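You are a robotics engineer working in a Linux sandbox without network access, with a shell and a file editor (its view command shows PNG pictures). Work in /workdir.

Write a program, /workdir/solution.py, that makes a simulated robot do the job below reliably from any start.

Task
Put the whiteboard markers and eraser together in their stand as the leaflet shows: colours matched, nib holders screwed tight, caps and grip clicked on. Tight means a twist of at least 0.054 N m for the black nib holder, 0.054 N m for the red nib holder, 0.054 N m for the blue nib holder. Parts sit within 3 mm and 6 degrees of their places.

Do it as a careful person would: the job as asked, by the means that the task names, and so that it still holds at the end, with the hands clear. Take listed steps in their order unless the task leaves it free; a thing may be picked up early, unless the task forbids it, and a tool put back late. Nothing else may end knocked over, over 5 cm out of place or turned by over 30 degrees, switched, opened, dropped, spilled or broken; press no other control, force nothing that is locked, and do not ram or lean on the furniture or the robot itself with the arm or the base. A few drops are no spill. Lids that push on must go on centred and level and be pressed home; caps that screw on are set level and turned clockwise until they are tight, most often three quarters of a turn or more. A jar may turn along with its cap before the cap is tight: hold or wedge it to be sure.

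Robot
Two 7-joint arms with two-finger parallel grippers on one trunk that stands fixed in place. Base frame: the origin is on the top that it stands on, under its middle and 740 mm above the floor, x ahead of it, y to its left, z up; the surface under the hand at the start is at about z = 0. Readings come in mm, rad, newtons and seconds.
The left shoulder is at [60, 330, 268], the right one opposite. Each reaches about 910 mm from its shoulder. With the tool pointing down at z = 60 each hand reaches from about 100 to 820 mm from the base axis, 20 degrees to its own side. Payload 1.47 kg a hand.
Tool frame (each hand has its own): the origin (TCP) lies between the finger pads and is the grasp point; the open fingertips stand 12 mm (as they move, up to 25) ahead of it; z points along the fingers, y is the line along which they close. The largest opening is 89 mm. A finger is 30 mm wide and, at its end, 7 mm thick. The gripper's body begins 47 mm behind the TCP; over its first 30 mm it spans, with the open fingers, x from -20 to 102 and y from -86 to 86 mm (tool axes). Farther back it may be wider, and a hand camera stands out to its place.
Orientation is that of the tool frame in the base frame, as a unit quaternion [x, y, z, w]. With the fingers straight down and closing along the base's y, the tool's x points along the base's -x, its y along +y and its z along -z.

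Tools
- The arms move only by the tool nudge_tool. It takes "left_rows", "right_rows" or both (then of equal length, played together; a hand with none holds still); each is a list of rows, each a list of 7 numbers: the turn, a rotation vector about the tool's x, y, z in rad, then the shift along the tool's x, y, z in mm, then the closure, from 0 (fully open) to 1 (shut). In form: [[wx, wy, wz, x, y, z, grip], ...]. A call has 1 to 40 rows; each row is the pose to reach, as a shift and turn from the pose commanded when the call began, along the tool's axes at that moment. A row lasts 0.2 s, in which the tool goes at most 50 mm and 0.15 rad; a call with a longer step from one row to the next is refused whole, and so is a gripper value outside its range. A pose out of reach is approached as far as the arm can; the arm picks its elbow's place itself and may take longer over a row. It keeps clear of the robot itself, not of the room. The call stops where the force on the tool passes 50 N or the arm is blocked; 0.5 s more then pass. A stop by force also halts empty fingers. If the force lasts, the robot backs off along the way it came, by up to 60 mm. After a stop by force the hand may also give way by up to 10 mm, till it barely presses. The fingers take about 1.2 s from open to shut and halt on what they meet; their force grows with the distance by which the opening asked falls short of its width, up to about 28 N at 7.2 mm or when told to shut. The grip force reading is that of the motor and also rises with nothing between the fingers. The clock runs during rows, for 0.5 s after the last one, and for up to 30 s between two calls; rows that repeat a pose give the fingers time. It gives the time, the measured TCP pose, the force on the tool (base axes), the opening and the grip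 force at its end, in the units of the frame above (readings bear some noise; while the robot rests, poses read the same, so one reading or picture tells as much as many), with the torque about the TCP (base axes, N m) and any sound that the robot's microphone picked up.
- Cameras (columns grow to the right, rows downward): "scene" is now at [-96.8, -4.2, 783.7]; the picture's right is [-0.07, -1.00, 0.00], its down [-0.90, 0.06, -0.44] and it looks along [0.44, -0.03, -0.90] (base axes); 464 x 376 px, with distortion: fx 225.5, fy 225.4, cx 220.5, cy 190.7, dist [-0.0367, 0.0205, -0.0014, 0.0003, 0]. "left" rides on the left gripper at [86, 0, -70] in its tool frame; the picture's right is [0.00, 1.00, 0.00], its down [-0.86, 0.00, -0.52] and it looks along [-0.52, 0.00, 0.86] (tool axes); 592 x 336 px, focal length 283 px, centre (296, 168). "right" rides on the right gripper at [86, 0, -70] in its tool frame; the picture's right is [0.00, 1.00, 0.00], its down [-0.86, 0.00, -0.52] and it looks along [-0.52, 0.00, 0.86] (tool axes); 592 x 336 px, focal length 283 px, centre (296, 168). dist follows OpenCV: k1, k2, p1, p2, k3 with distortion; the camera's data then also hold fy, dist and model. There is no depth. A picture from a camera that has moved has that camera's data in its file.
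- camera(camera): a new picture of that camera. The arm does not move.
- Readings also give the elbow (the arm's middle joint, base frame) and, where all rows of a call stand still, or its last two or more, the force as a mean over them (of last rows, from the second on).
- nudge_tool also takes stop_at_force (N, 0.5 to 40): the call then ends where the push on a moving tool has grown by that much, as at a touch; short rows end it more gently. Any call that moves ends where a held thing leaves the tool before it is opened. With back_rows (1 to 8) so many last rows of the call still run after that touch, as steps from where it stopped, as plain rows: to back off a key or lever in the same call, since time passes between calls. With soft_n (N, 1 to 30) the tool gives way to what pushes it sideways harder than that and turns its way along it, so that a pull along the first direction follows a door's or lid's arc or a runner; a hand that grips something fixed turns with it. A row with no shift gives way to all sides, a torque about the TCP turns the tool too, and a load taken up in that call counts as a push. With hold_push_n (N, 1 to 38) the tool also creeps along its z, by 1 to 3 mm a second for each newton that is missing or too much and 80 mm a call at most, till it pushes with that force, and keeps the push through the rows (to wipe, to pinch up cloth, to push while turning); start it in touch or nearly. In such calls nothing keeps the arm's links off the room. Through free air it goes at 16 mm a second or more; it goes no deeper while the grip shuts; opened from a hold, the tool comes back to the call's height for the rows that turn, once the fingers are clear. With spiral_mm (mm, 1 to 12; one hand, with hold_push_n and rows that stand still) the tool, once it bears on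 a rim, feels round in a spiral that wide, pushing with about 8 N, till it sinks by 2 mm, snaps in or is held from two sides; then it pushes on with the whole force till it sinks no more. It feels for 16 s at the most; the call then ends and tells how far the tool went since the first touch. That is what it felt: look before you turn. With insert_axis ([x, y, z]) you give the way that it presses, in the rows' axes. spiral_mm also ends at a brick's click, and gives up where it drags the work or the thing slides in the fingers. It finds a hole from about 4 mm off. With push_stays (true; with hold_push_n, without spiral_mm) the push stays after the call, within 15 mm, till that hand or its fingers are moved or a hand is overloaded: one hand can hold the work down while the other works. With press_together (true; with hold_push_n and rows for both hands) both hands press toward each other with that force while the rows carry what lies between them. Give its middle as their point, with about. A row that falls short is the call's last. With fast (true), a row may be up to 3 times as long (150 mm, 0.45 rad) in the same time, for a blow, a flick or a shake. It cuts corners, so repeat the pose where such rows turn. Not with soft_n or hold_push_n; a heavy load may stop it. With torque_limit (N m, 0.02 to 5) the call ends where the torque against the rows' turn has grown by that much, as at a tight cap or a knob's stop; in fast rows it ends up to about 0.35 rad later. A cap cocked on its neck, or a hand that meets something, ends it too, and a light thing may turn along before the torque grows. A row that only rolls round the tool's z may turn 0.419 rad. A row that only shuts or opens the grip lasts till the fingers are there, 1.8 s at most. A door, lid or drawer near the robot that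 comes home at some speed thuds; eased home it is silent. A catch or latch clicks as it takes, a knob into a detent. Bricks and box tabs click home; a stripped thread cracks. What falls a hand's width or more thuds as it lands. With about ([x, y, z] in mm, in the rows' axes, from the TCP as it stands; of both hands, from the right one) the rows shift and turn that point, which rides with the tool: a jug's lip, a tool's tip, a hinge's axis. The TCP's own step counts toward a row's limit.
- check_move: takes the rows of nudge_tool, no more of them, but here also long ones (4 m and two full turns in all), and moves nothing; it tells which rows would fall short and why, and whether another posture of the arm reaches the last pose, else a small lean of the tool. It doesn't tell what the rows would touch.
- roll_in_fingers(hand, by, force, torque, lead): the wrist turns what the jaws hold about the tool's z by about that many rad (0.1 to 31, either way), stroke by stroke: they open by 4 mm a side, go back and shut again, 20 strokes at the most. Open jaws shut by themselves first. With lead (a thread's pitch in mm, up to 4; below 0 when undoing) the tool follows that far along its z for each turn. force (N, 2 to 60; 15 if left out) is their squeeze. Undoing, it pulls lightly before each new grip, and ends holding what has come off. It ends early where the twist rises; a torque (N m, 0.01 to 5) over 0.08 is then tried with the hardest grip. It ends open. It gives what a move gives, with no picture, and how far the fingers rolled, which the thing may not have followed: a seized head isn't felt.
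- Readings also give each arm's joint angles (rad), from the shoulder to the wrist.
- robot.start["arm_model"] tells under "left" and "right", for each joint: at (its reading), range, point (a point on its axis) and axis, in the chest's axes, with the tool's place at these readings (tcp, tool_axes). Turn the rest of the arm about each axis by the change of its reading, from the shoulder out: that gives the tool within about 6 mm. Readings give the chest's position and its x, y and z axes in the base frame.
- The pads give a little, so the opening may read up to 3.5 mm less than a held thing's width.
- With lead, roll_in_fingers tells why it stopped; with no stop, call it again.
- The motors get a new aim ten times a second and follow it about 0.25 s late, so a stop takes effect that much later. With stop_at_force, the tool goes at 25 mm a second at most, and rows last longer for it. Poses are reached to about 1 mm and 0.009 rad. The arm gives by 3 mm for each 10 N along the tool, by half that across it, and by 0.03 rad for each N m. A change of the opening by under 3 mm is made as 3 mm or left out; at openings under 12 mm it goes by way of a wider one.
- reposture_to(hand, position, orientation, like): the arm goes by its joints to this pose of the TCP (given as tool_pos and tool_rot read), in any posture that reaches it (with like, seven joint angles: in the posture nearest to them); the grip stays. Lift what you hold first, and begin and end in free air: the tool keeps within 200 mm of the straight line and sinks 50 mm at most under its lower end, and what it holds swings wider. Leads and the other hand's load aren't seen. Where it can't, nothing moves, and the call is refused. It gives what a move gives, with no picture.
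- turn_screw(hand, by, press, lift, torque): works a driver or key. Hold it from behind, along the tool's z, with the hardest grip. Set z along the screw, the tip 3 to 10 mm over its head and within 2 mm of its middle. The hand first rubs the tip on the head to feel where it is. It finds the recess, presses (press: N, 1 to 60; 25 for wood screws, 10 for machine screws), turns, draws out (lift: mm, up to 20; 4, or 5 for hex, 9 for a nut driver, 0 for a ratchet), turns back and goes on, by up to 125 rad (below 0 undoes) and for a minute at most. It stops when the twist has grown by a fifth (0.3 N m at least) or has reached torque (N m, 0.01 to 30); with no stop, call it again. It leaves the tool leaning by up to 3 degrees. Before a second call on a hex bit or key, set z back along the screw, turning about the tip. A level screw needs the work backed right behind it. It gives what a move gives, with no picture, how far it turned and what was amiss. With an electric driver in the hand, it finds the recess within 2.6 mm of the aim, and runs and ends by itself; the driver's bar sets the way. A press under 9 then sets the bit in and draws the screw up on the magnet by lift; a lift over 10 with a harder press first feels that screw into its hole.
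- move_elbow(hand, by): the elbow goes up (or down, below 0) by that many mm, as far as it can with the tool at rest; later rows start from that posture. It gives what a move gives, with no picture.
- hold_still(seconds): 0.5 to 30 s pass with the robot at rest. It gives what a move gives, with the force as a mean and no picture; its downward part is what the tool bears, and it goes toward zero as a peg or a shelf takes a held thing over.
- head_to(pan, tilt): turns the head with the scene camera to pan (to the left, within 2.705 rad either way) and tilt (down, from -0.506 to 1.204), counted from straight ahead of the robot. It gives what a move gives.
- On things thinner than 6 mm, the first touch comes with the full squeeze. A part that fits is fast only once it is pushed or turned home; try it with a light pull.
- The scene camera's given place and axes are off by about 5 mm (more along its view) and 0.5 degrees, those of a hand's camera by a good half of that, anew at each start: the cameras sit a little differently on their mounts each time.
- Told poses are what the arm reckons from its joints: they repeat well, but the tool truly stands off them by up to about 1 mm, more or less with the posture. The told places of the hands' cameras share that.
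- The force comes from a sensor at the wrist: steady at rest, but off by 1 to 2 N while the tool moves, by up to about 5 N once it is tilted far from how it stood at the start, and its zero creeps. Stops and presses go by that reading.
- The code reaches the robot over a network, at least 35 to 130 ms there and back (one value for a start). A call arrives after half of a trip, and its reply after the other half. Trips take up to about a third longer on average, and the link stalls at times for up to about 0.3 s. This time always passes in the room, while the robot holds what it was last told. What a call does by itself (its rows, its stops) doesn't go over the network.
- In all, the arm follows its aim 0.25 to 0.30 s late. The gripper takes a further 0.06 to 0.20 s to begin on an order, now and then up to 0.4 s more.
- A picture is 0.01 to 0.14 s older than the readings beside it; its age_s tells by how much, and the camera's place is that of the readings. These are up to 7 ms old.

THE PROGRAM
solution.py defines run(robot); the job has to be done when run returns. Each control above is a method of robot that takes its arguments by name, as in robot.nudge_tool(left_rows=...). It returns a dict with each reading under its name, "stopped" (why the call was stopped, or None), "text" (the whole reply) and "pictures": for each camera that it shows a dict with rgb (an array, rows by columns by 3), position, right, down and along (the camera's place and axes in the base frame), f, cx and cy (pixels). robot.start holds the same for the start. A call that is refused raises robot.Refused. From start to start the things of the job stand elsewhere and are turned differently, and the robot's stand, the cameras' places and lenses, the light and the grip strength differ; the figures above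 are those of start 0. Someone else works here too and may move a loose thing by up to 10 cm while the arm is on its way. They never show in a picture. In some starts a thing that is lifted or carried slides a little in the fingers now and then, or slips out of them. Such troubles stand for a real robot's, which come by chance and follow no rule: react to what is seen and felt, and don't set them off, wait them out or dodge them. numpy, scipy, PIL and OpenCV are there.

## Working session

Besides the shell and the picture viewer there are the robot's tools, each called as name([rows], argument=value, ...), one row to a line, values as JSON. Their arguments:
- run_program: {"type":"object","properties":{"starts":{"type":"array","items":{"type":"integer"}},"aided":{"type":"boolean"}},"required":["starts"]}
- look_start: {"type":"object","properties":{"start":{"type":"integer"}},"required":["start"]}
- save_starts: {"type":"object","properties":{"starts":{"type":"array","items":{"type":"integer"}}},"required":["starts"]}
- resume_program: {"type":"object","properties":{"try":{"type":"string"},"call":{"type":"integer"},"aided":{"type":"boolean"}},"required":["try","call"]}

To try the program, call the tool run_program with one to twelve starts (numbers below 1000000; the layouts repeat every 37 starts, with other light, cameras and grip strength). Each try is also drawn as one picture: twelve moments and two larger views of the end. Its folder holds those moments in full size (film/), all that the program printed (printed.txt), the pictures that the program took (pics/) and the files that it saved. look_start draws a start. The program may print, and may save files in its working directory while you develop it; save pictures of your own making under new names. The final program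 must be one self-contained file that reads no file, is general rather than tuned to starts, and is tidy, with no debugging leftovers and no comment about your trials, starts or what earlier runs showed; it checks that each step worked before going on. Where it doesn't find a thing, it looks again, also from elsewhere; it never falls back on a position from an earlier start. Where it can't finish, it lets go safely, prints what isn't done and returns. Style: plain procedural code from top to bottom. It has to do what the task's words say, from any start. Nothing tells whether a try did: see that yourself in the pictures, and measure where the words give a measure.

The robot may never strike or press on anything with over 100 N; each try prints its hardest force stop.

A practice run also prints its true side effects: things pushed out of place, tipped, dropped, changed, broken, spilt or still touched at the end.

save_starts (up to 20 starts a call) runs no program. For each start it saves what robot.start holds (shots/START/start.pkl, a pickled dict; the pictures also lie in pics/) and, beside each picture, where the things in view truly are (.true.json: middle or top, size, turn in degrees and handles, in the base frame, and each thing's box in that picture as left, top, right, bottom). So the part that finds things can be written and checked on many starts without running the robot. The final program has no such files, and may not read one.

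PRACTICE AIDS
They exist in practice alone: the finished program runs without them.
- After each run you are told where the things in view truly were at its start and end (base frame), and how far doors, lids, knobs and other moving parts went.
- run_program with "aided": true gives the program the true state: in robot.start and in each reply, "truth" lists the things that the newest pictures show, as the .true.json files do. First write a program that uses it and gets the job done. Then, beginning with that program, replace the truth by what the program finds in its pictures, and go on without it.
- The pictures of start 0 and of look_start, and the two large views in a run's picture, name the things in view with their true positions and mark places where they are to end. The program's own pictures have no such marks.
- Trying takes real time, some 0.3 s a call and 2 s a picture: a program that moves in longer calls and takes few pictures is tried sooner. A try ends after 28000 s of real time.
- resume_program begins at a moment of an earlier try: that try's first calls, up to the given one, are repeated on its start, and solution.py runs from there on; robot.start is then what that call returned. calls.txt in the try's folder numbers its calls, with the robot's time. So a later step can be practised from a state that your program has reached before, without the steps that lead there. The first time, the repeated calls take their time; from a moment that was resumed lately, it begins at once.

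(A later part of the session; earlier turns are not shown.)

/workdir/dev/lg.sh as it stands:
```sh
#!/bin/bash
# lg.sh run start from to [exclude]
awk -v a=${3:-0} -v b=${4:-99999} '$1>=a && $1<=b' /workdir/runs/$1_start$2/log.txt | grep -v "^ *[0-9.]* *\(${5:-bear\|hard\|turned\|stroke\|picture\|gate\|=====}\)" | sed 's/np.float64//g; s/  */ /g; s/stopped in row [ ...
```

```bash
cd /workdir; echo 38; W=140 dev/lg.sh 030 38 300 365 'gate\|bear\|tap\|hold\|shade' | head -24; grep -n "red cap" runs/030_start38/log.txt | sed 's/np.float64//g; s/  */ /g' | cut -c1-100 | awk '{k=$3 $4 $5; if(k!=p) print; p=k}' | head -50
```

```text
38
 303.1 picture 27 left
 303.1 follow stand [-2.62 0.43] 0.1 sup 0.79 agr 1.00 sight 0.18 r 255 steep 0.53
 303.1 noted grip ['[ 1.5 -0.7 0. ]'] r 211 
 303.1 noted red nib holder ['[ 1. -1.1 0.1]'] r 244 
 303.1 noted black nib holder ['[ 1.3 -0.5 0.1]'] r 192 
 303.1 noted black cap ['[ 0.6 -0.3 -0.5]'] r 257 oriented
 309.9 gripped black nib holder left 20.8 [0.18 0.43 0.6 ] [-0.1 0.3 0.2]
 327.8 laid black nib holder [ 309.19 -148.3 14.79]
 327.8 plan black nib holder left (0.0, (0.45), (0.75))
 333.9 picture 28 left
 333.9 follow stand [-0.89 -3.5 ] 0.3 sup 0.91 agr 0.71 sight 0.46 r 293 steep 0.25
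 333.9 tracked black nib holder 0.1568627450980392 0.9902912621359223
 337.7 touched black nib holder [ 0.07 -0.31 11.69] [0. 0. 1.7]
 338.4 SHORT black nib holder [-0.43 0.29 12.89]
 340.0 plan black nib holder right (0.2, (0.37), (0.98))
 357.3 picture 29 right
 357.3 follow stand [-0.32 -2.12] 0.4 sup 0.93 agr 0.78 sight 0.44 r 288 steep 0.31
 357.3 tracked black nib holder 0.22935779816513763 0.990909090909091
 363.7 touched black nib holder [-0.81 0.46 12.09] [0.3 0.4 0.5]
 364.4 SHORT black nib holder [-0.41 0.16 13.89]
38: 32.7 find 1 red cap spot [ 350. -350. 10.] doubt 1191
45: 48.7 noted red cap ['[-0.7 1.4 -0.5]'] r 432 
638:1251.9 ===== red cap
641:1269.1 shade red cap 0.44 0.73
642:1269.1 noted red cap ['[ 1.6 -0.8 -0.5]'] r 196 oriented
643:1269.1 plan red cap None (0.2, (0.74), (0.91))
644:1269.1 find 1 red cap spot [-25. -75. 10.] doubt 1631
647:1271.7 noted red cap ['[ 1.6 -1. -0.5]'] r 266 
649:1273.5 shade red cap 0.42 0.77
650:1273.5 noted red cap ['[ 1.7 -0.5 -0.5]'] r 195 oriented
651:1273.5 plan red cap None (0.2, (0.74), (0.91))
652:1273.5 find 1 red cap spot [ -25. -125. 10.] doubt 1629
656:1277.7 shade red cap 0.47 0.59
657:1277.7 noted red cap ['[ 1.8 -0.8 -0.5]'] r 285 oriented
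658:1277.7 plan red cap None (0.2, (0.74), (0.91))
659:1277.7 find 1 red cap spot [-25. -75. 10.] doubt 1629
662:1280.1 noted red cap ['[ 1.7 -1.1 -0.5]'] r 269 
664:1281.9 shade red cap 0.43 0.77
665:1281.9 noted red cap ['[ 1.5 -0.8 -0.5]'] r 195 oriented
666:1281.9 plan red cap None (0.2, (0.74), (0.91))
667:1281.9 find 1 red cap spot [-25. -75. 10.] doubt 1630
670:1284.3 noted red cap ['[ 1.5 -1. -0.5]'] r 269 
672:1286.0 shade red cap 0.46 0.76
673:1286.0 noted red cap ['[ 1.8 -0.8 -0.5]'] r 195 oriented
674:1286.0 plan red cap None (0.2, (0.74), (0.91))
675:1286.0 find 1 red cap spot [-25. -75. 10.] doubt 1630
678:1288.1 noted red cap ['[ 1.7 -1.1 -0.5]'] r 270 
680:1290.1 shade red cap 0.42 0.77
681:1290.1 noted red cap ['[ 1.4 -1.2 -0.5]'] r 195 oriented
682:1290.1 plan red cap None (0.2, (0.74), (0.91))
683:1290.1 find 1 red cap spot [-25. -75. 10.] doubt 1630
685:1292.3 shade red cap 0.50 0.54
686:1292.3 noted red cap ['[ 1. -0.8 -0.5]'] r 263 
688:1294.0 shade red cap 0.42 0.76
689:1294.0 noted red cap ['[ 1.6 -0.7 -0.5]'] r 194 oriented
690:1294.0 plan red cap None (0.2, (0.74), (0.91))
691:1294.0 find 1 red cap spot [-25. -75. 10.] doubt 1630
694:1296.2 shade red cap 0.52 0.51
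695:1296.2 noted red cap ['[ 1.2 -1.4 -0.5]'] r 266 
697:1298.1 shade red cap 0.44 0.76
698:1298.1 noted red cap ['[ 1.6 -0.6 -0.5]'] r 195 oriented
699:1298.1 plan red cap None (0.2, (0.74), (0.91))
720:1384.3 noted red cap ['[ 0.7 0.2 -0.5]'] r 387 
741:1449.3 ===== red cap
747:1483.8 shade red cap 0.41 0.75
748:1483.8 noted red cap ['[ 1.5 -0.8 -0.5]'] r 195 oriented
749:1483.8 plan red cap None (0.0, (0.51), (0.5))
750:1483.8 find 1 red cap spot [-25. -75. 10.] doubt 1630
752:1485.9 shade red cap 0.48 0.53
753:1485.9 noted red cap ['[ 0.8 -1.1 -0.5]'] r 265 oriented
```

```bash
cd /workdir; echo 48; W=140 dev/lg.sh 030 48 545 800 'gate\|bear\|shade\|picture\|noted\|follow' | awk '!/ tap /  || n++%4==0' | awk '!/ hold /  || m++%6==0' | head -64
```

```text
48
 545.0 screwed black nib holder True [('barrel', 16.0, [8.0, 94.0], 0), ('holder', 176.0, [88.0, 132.0], 0)]
 546.6 ===== red nib holder
 546.6 plan red nib holder left (0.0, (0.5), (0.71))
 560.0 gripped red nib holder left 20.3 [-0.06 -0.63 -0.01] [-0.5 0.3 -0.4]
 562.0 hold red nib holder [-2.44 0.38 2.02] -0 w 20.3 
 573.6 hold red nib holder [-2.28 0.98 4.95] 2 w 18.4 
 576.5 felt True -2.6 [0.3 0.4 0.5]
 580.9 down nib holder True [-0.71 -0.07 10. ] [0.1 0. 1.4] 14.1
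 581.9 tap -0.4 [140.9 19.4] [-0.7 0.4 9.4]
 583.5 hold red nib holder [-1.29 0.82 8.09] 20 w 14.1 
 588.5 tap -3.8 [138.1 19.7] [ 0.2 0.4 -0.3]
 589.6 down nib holder True [-4.71 -0.27 5.5 ] [0.1 0.1 1.1] 14.1
 592.3 hold red nib holder [-1.86 1.38 8.04] 21 w 14.1 
 595.6 tap -0.3 [139.3 20.8] [-0.3 -0.6 8.8]
 602.0 hold red nib holder [-1.43 1.02 8.01] 22 w 14.1 
 602.0 tap -0.1 [135.5 14.7] [-0.3 2.3 11.7]
 608.5 tap -0.2 [139.1 23.5] [-0.2 -1.4 12.1]
 611.8 hold red nib holder [-1.24 0.85 8.38] 26 w 14.1 
 615.0 tap -0.0 [135.9 13.2] [-0.2 4.7 13.4]
 621.5 hold red nib holder [-1.02 1.11 9.48] 28 w 13.6 
 621.5 tap 0.1 [138. 24.9] [ 1.9 -1.6 12.5]
 626.6 down nib holder True [2.79 0.23 1.8 ] [ 0.2 -0.2 0.1] 13.1
 627.7 *  (left hand): the held thing left the tool ['heard: thud']
 627.7 LOST red nib holder [145.5 20. 110.6]
 628.7 down nib holder False [ 4.09 0.13 -4.7 ] [0.7 0. 0.8] 0.0
 630.8 find 1 red nib holder spot [175. -25. 10.] doubt 1632
   (+4)
 687.0 shown red nib holder 0.00
 687.0 find 1 red nib holder spot [ 25. -50. 10.] doubt 1088
 703.3 shown red nib holder 0.00
 703.3 find 1 red nib holder spot [100. 375. 10.] doubt 1058
   (+2)
 724.7 shown red nib holder 0.00
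 724.7 find 1 red nib holder spot [ 75. -400. 10.] doubt 667
   (+3)
 765.0 shown red nib holder 0.00
 765.0 find 1 red nib holder spot [200. 175. 10.] doubt 550
```

```bash
cd /workdir; ls; wc -l src/*
```

```text
dev
pics
runs
shots
solution.py
src
start0
view
   21 src/05_debug.py
  300 src/10_geometry.py
  131 src/20_clearance.py
  223 src/30_motion.py
  333 src/40_vision.py
  312 src/45_recognition.py
  174 src/50_planning.py
  380 src/60_skills.py
   82 src/70_job.py
 1956 total
```

```bash
cd /workdir; cat src/70_job.py src/60_skills.py
```

```text
# ---------------------------------------------------------------------------------------- the job

def get_bearings(robot):
    """Calibrate the hand cameras, find the table and the leaflet, then the stand and the parts."""
    now.update({key: value for key, value in robot.start.items() if key != "pictures"})
    opening.update({hand: FULLY_OPEN for hand in HANDS})
    slots.update({colour + " " + kind: (x, y) for kind, y in RACK_ROWS.items() for colour, x in zip(COLOURS, RACK_COLUMNS)})
    racked.extend(slots)
    for hand in HANDS:
        calibrate(prepare(hand, robot.start["pictures"][hand]))
    views = [prepare("scene", robot.start["pictures"]["scene"])]
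    for pan in (0.0, -0.9, 0.9, None):
        find_table(views)
        find_leaflet(views)
        if "leaflet" in things or pan is None:
            break
        ask(robot, "head_to", pan=pan, tilt=1.0)
        views.append(take_picture(robot, "scene"))
    find(robot, PARTS)


def bring_to_seat(robot, name):
    """Fetch a part and put it in its seat; one that lies awkwardly is first moved to a free spot."""
    moves = 0
    for _ in range(8):
        if not find(robot, [name]) or name in seated:
            break
        if kind_of(name) == "cap":
            find_open_end(robot, name)
            if name not in things:
                continue
        plan = plan_pick(name)
        note("plan", name, plan and plan[1], CHOICE[0])  # dbg
        awkward = not plan or (plan[0] > 3.2 and not moves and name not in racked)
        if awkward or (kind_of(name) == "cap" and name not in oriented and not moves):
            plan, awkward = plan_pick(name, to_seat=False), True
        if not plan:
            lose_track(name)
        elif pick_up(robot, name, plan):
            sounds.clear()
            if not awkward and put_in(robot, plan[1]):
                seated.append(name)
                break
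            lay_down(robot, plan[1])
            moves += 1
    return name in seated


def fit_part(robot, name):
    """Seat a part and make it fast; tells whether that worked."""
    fasten = {"nib holder": screw_tight, "cap": press_home, "grip": press_home}.get(kind_of(name))
    for attempt in range(5):
        if not (name in seated or bring_to_seat(robot, name)) or not find(robot, []):
            return False
        if fasten and fasten(robot, name):
            return True
        if not is_in_place(robot, name):
            note("NOT IN PLACE", name)  # dbg
            lose_track(name)
        elif not fasten:
            return True
        elif attempt % 2 and fasten is press_home:
            plan = plan_pick(name, to_seat=False)
            if plan and pick_up(robot, name, plan):
                lay_down(robot, plan[1])
    return False


def run(robot):
    ROBOT[0] = robot  # dbg
    get_bearings(robot)
    for _, step_parts in itertools.groupby(PARTS, kind_of):
        for name in 2 * list(step_parts):
            if name not in done: note("=====", name)  # dbg
            if name not in done and RESTS_ON[name] in done + ["stand"] and fit_part(robot, name):
                done.append(name)
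                things[name] = seat_of(name)
    for hand in HANDS:
        stand_aside(robot, hand)
    take_picture(robot, "scene"); note("FINAL", FINAL())  # dbg
    left_over = [name for name in PARTS if name not in done]
    print("Not done: " + ", ".join(left_over) if left_over else "The markers and the eraser are together in their stand.")
# ---------------------------------------------------------------------------------------- looking

def arrive(robot, plan):
    """Go to the first pose of a plan; where that fails, the plan is shunned from then on."""
    _, hand, chain, poses = plan
    if travel(robot, hand, chain) and settle(robot, hand, poses[0], 1.5):
        return True
    note("not arrived", hand, chain[0], joints_of(hand))  # dbg
    shunned.append(plan)
    return False


def arrive_by(robot, planner):
    """Plan and go, anew where the way proves shut; gives the plan that got there, or None."""
    for _ in range(3):
        plan = planner()
        if not plan or arrive(robot, plan):
            return plan
    return None


def look(robot, hand, focus=None, earlier=()):
    view = take_picture(robot, hand)
    take_stock([*earlier, view], focus)
    return view


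def look_from(robot, plan, focus=None, earlier=()):
    """Carry out a plan for a view; gives the picture, or None."""
    if plan is None or plan[1] in held:
        return None
    set_fingers(robot, plan[1], FULLY_OPEN)
    return look(robot, plan[1], focus, earlier) if arrive(robot, plan) else None


def scan(robot, names):
    """Look over the table, outward from where the things were last seen, till they are all found."""
    cells, spare = table_cells(25)
    doubt, views = 1.0 * (spare > 0), []
    for _ in range(50):
        missing = [name for name in names if name not in things]
        if not missing or len(views) == 24:
            break
        likely = np.exp(-np.linalg.norm((cells - last_seen.get(missing[0], MIDDLE))[:, :2], axis=1) / 220) * doubt
        candidates = np.argsort(-likely)[:300:3]
        nearness = np.exp(-np.linalg.norm(cells[candidates, None] - cells, axis=2) ** 2 / 150 ** 2)
        spot = cells[candidates[np.argmax(nearness @ likely * doubt[candidates])]]
        doubt[np.linalg.norm(cells - spot, axis=1) < 45] *= 0.3
        headings = ALL_ROUND[::2] + chance.random()
        note("find", len(missing), missing[0], "spot", spot, "doubt %.0f" % doubt.sum())  # dbg
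        away = 270 if missing[0] in last_seen and len(views) < 2 else 400
        plan = plan_view(spot, away, (0.3, 0.65), headings) or plan_view(spot, 290, (0.1, 0.5, 0.9), headings)
        view = look_from(robot, plan, earlier=views[-4:])
        if view:
            views.append(view)
            doubt[well_seen(view, cells)] *= 0.06
    return all(name in things for name in names)


def find(robot, names):
    """Make sure of the things' places; the stand and the rack come first, as the parts are told from them."""
    return scan(robot, missing_holders()) and scan(robot, names)


def is_in_place(robot, name):
    """See that a part stands in its seat: from where the nearer hand is, or else from a better place."""
    view = look(robot, min(HANDS, key=lambda hand: distance(tool_of(hand), seat_of(name))))
    for slants in ((0.65, 0.9), (0.5, 0.8), None):
        shown = is_shown(view, name, things[name]) if view and "stand" in things else None
        if shown is not None or slants is None or not find(robot, []):
            return shown is not False
        top = carry(seat_of(name), (0, 0, length_of(name)))
        view = look_from(robot, plan_view(top, 210, slants, ALL_ROUND[::2] + chance.random()))


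def find_open_end(robot, name):
    """Look into a lying cap from either end, till it is clear which end is open."""
    for slant, side in ((0.95, 0), (0.95, 0.4), (0.78, 0.55)):
        if name in oriented or name not in things:
            return
        axis = heading_of(things[name][:3, 2])
        headings = [axis + turn + offset for turn in (0, np.pi) for offset in {-side, side}]
        look_from(robot, plan_view(middle_of(name), 190, (slant,), headings, skip=[name]), name)


# --------------------------------------------------------------------------------------- handling

def grips(hand, thickness):
    return -3.5 < width_of(hand) - thickness < 2


def height_over(hand, pose):
    return tool_of(hand)[2, 3] - pose[2, 3]


def bear(robot, hand, unloaded, push, aim=None):
    """Bring the tool's push to a force (base axes), in small steps that may keep it over an aim."""
    for _ in range(14):
        here, missing = tool_of(hand), push + force_on(hand) - unloaded
        if abs(missing[2]) < 2 and np.linalg.norm(missing[:2]) < 2 + (aim is not None) * abs(push[2]) / 6:
            return
        target = here if aim is None else aim
        move = np.clip((target - here)[:3, 3] + 0.3 * missing, -2.5, 2.5)
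        move[2] = np.clip(0.55 * missing[2], -4.5, 6)
        nudge(robot, hand, [row(hand, np.cross(here[:3, 2], target[:3, 2]) @ here[:3, :3], move @ here[:3, :3])])
        note("   bear", push, force_on(hand) - unloaded, (tool_of(hand) - target)[:3, 3], sounds[-1:])  # dbg


def ease_off(robot, hand, unloaded, aim=None):
    bear(robot, hand, unloaded, np.zeros(3), aim)


def pick_up(robot, name, plan):
    """Take a part as planned, after a last look at it."""
    _, hand, _, (above, tool) = plan
    believed, width = things[name], span_of(name, tool)
    set_fingers(robot, hand, width)
    if not arrive(robot, plan):
        return False
    look(robot, hand, name)
    if name not in things:
        return False
    change = things[name] @ inverse(believed)
    above, tool = change @ above, change @ tool
    if (distance(things[name], believed) > 15 or np.linalg.norm(turn_between(things[name], believed)) > 0.3
            or hand_room(tool, hand_balls(width), obstacles([name])) < -3):
        note("moved", name, believed[:3, 3], things[name][:3, 3])  # dbg
        return False
    if settle(robot, hand, above) and not glide(robot, hand, tool, 5, stop_at_force=5):
        note("touched", name, (tool_of(hand) - tool)[:3, 3], force_on(hand))  # dbg
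        glide(robot, hand, shift(z=1.5) @ tool_of(hand))
    elif is_at(hand, tool, 4):
        settle(robot, hand, tool)
    if not is_at(hand, tool, 4):
        note("SHORT", name, (tool_of(hand) - tool)[:3, 3])  # dbg
        shunned.append(plan)
        glide(robot, hand, above, 12)
        return False
    set_fingers(robot, hand, 0)
    note("gripped", name, hand, width_of(hand), (tool_of(hand) - tool)[:3, 3], force_on(hand))  # dbg
    if thickness_of(name) - 3.5 < width_of(hand) < width - FINGER_GAP + 3:
        (taken_upright.add if is_upright(things[name]) else taken_upright.discard)(name)
        held[hand], above = (name, inverse(tool) @ things[name]), above @ inverse(tool) @ tool_of(hand)
    else:
        set_fingers(robot, hand, width)
    lose_track(name)
    glide(robot, hand, above, 12)
    return hand in held


def release(robot, hand, pose, way_out):
    """Open the fingers from a part that now rests at the pose, and draw them away."""
    name, _ = held.pop(hand)
    things[name], trust[name] = pose, 1
    set_fingers(robot, hand, width_of(hand) + FINGER_GAP)
    glide(robot, hand, way_out, 12)


def lay_down(robot, hand):
    """Set the part in a hand down on a free spot of the table; failing that, on whatever is below it."""
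    for _ in range(3):
        plan = hand in held and plan_laying(hand)
        if plan and arrive(robot, plan) and hand in held:
            (name, grasp), (above, tool), unloaded = held[hand], plan[3], force_on(hand)
            glide(robot, hand, shift(z=20) @ tool, 8, stop_at_force=4)
            glide(robot, hand, tool, 2.5, stop_at_force=3)
            if hand in held and height_over(hand, tool) < 15:
                ease_off(robot, hand, unloaded)
                release(robot, hand, shift(z=-0.5) @ tool @ grasp, above)
                note("laid", name, things[name][:3, 3])  # dbg
                return
            glide(robot, hand, above)
            shunned.append(plan)
    if hand in held:
        (name, grasp), above = held[hand], tool_of(hand)
        note("LAST RESORT", name, above[:3, 3])  # dbg
        glide(robot, hand, shift(z=-above[2, 3]) @ above, 8, stop_at_force=3)
        if hand in held:
            release(robot, hand, tool_of(hand) @ grasp, above)
        lose_track(name)


def line_up(robot, hand):
    """Look at the stand and the held part, and bring the part over its seat; gives the poses of seating."""
    for _ in range(3):
        if hand not in held:
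            return None
        look(robot, hand)
        if "stand" not in things:
            return None
        name, grasp = held[hand]
        turn = heading_of((inverse(seat_of(name)) @ tool_of(hand) @ grasp)[:2, 0])
        if kind_of(name) in BLOCK:
            turn = np.round(turn / np.pi) * np.pi
        poses = seating(name, seat_of(name) @ spin(turn) @ inverse(grasp))
        if not is_at(hand, poses[1], 25) or hand_room(poses[2], hand_balls(width_of(hand)), obstacles([name])) < -5:
            return None
        if is_at(hand, poses[1], 4):
            return poses
        settle(robot, hand, poses[1])
    return None


def tap_round(robot, hand, spots):
    """Press the held part lightly on what it rests on, at one spot after another; tells whether it sank."""
    sunk = tool_of(hand)[2, 3] - 1.6
    step(robot, hand, [(0, 0, -2), (0, 0, -3.5)])
    for x, y in np.diff(spots, axis=0):
        note("   tap", "%.1f" % (tool_of(hand)[2, 3] - sunk - 1.6), tool_of(hand)[:2, 3], force_on(hand))  # dbg
        if hand not in held or tool_of(hand)[2, 3] < sunk:
            break
        step(robot, hand, [(0, 0, 5.5), (x, y, 5.5), (x, y, 5.5), (x, y, 2), (x, y, 0)])
    return tool_of(hand)[2, 3] < sunk


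def level_shift(tool, across, along):
    return shift(*(across * np.cross(tool[:3, 1], UP) + along * tool[:3, 1]))


def feel_slide(robot, hand, above, name):
    """Touch the held part on the rim of its seat; gives how much lower it hangs in the fingers than was thought."""
    balls, solids = hand_balls(width_of(hand)), obstacles([RESTS_ON[name]])
    starts = [level_shift(above, *side * np.array(ON_RIM[kind_of(name)])) @ above for side in (1, -1)]
    start = max(starts, key=lambda pose: hand_room(shift(z=-WAITS_ABOVE) @ pose, balls, solids))
    settle(robot, hand, start, stop_at_force=5)
    touched = not glide(robot, hand, shift(z=-WAITS_ABOVE - 5.5) @ start, 2.5, stop_at_force=3.5)
    slide = height_over(hand, start) + WAITS_ABOVE
    note("felt", touched, "%.1f" % slide, force_on(hand))  # dbg
    glide(robot, hand, start)
    return slide if touched else 0


def lower_into_seat(robot, hand, let_go, entrance):
    """Lower the held part till it rests, feeling for the way in where it meets a rim; tells whether it is in."""
    kind, unloaded = kind_of(held[hand][0]), force_on(hand)
    hangs = kind == "cartridge"
    for _ in range(6):
        lowest = shift(z=-height_over(hand, let_go) - (0 if hangs else 5)) @ tool_of(hand)
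        rests = not glide(robot, hand, lowest, 2.5, stop_at_force=3.5) or (force_on(hand) - unloaded)[2] > 1.5
        height = height_over(hand, let_go)
        deep = height < SEATED_WITHIN[kind] or "snap" in sounds
        note("down", kind, rests, (tool_of(hand) - let_go)[:3, 3], force_on(hand) - unloaded, width_of(hand))  # dbg
        if hand not in held or not rests or height > entrance + 12 or (deep and kind != "nib holder"):
            break
        spread = TAP_SPREAD[kind] * (1 if height > entrance - 8 else 0.5)
        sank = tap_round(robot, hand, THREAD_TAPS if deep else RIM_TAPS * spread)
        ease_off(robot, hand, unloaded)
        if not sank:
            break
    ease_off(robot, hand, unloaded)
    return hand in held and deep and (rests or hangs)


def put_in(robot, hand):
    """Bring the held part into its seat and let it go there."""
    name, grasp = held[hand]
    kind = kind_of(name)
    plan = arrive_by(robot, lambda: hand in held and plan_seating(hand, name, grasp))
    if not plan or not settle(robot, hand, plan[3][1], stop_at_force=5):
        return False
    for attempt, offset in enumerate((0, 4.5, -4.5)):
        poses = line_up(robot, hand)
        if not poses:
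            break
        high, above, let_go = (level_shift(pose, offset, 0) @ pose for pose in poses)
        entrance = (above - let_go)[2, 3] - WAITS_ABOVE
        if kind in ON_RIM:
            let_go = shift(z=feel_slide(robot, hand, above, name)) @ let_go
        if settle(robot, hand, above, stop_at_force=5) and hand in held and lower_into_seat(robot, hand, let_go, entrance):
            release(robot, hand, waiting_pose_of(name), high)
            return True
        upside_down = kind == "cap" and attempt and height_over(hand, let_go) > 20
        settle(robot, hand, shift(z=-height_over(hand, above)) @ tool_of(hand))
        if hand in held and upside_down:
            held[hand] = name, end_for_end(name, grasp)
            taken_upright.discard(name)
            break
    glide(robot, hand, shift(z=-height_over(hand, plan[3][0])) @ tool_of(hand))
    return False


def over_seat(robot, name, plan, width):
    """Go above a part that waits in its seat and look again; gives the plan's poses, brought up to date."""
    if plan is None:
        return None
    planned = seat_of(name)
    set_fingers(robot, plan[1], max(width, 40))
    if not arrive(robot, plan):
        return None
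    view = look(robot, plan[1])
    if "stand" not in things or distance(seat_of(name), planned) > 12 or is_shown(view, name, things[name]) is False:
        return None
    set_fingers(robot, plan[1], width)
    poses = [seat_of(name) @ inverse(planned) @ pose for pose in plan[3]]
    return poses if settle(robot, plan[1], poses[0]) else None


def twist(robot, hand, angle, **options):
    count = int(abs(angle) / 0.4) + 1
    nudge(robot, hand, [row(hand, (0, 0, angle * k / count)) for k in range(1, count + 1)], **options)


def screw_tight(robot, name):
    """Run a nib holder down under a light push, then twist it home."""
    plan = plan_strokes(name)
    poses = over_seat(robot, name, plan, STEM + FINGER_GAP)
    if not poses:
        return False
    hand, stroke = plan[1], sum(turn_between(a, b)[2] for a, b in zip(poses, poses[1:]))
    turned, hard_strokes, tight = 0.0, 0, False
    while not tight and stroke > 0.6 and turned < 2.5 * RUN_DOWN and hard_strokes < 4:
        aim = shift(z=max(RESTS_HIGH["nib holder"] + 2.5 - turned * PITCH / (2 * np.pi), 2)) @ poses[1]
        if not settle(robot, hand, aim, **({} if turned else {"stop_at_force": 5})):
            break
        unloaded = force_on(hand)
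        set_fingers(robot, hand, 0)
        note("stroke", name, hand, "%.1f of %.1f" % (turned, stroke), width_of(hand), force_on(hand) - unloaded, joints_of(hand), TWIST(name))  # dbg
        if not STEM - 3.5 < width_of(hand) < thickness_of(name) + 2:
            break
        if turned < RUN_DOWN or not grips(hand, STEM):
            twist(robot, hand, stroke, hold_push_n=6 if turned < RUN_DOWN else 14)
            note("   turned", (tool_of(hand) - poses[1])[:3, 3], force_on(hand) - unloaded, now[hand + "_moment"])  # dbg
        else:
            hard_strokes += 1
            tight = twist_home(robot, hand, aim, unloaded, stroke)
        made = wrap(heading_of(aim[:2, 0]) - heading_of(tool_of(hand)[:2, 0]), -0.5)
        turned, stroke = turned + made, stroke if made > stroke - 0.2 else made - 0.3
        ease_off(robot, hand, unloaded, aim)
        set_fingers(robot, hand, STEM + FINGER_GAP)
        if not tight:
            twist(robot, hand, -made)
    if not tight:
        shunned.append(plan)
    note("screwed", name, tight, TWIST(name))  # dbg
    set_fingers(robot, hand, STEM + FINGER_GAP)
    glide(robot, hand, shift(z=50) @ tool_of(hand), 12)
    return tight


def twist_home(robot, hand, aim, unloaded, stroke):
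    """One stroke with the barrel wedged in its socket; tells whether the twist rose well past tight.

    The push goes down and along the stand, toward its middle, where it can neither slide nor tip it.
    """
    slack, steps, high_readings = now[hand + "_moment"][2], max(int(stroke / 0.3), 6), 0
    bear(robot, hand, unloaded, -30 * UP, aim)
    for count in range(steps):
        bear(robot, hand, unloaded, min(6 + 0.5 * count, 10) * things["stand"][:3, 0] - 32 * UP)
        twist(robot, hand, stroke / steps)
        high_readings += count > 0 and now[hand + "_moment"][2] - slack > 1.35 * TIGHT
        note("   hard", (tool_of(hand) - aim)[:3, 3], force_on(hand) - unloaded, now[hand + "_moment"], slack, TWIST(seated[-1]))  # dbg
        if high_readings == 2:
            break
    bear(robot, hand, unloaded, -30 * UP)
    return high_readings == 2


def press_home(robot, name):
    """Press on a cap or the grip with shut fingers till it snaps on."""
    plan = plan_press(name)
    poses = over_seat(robot, name, plan, 0)
    if not poses:
        return False
    hand, (above, tool) = plan[1], poses
    unloaded = force_on(hand)
    if glide(robot, hand, shift(z=10) @ tool, 5, stop_at_force=4):
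        glide(robot, hand, shift(z=-4) @ tool, 1.5, stop_at_force=3)
    aim = tool_of(hand)
    note("press", name, (aim - tool)[:3, 3], force_on(hand) - unloaded)  # dbg
    if -2.5 < height_over(hand, tool) < 5:
        for force in range(10, 47, 6):
            snapped = "snap" in sounds
            bear(robot, hand, unloaded, -force * UP, aim)
            if snapped:
                break
    ease_off(robot, hand, unloaded, aim)
    glide(robot, hand, above, 12)
    return "snap" in sounds
```

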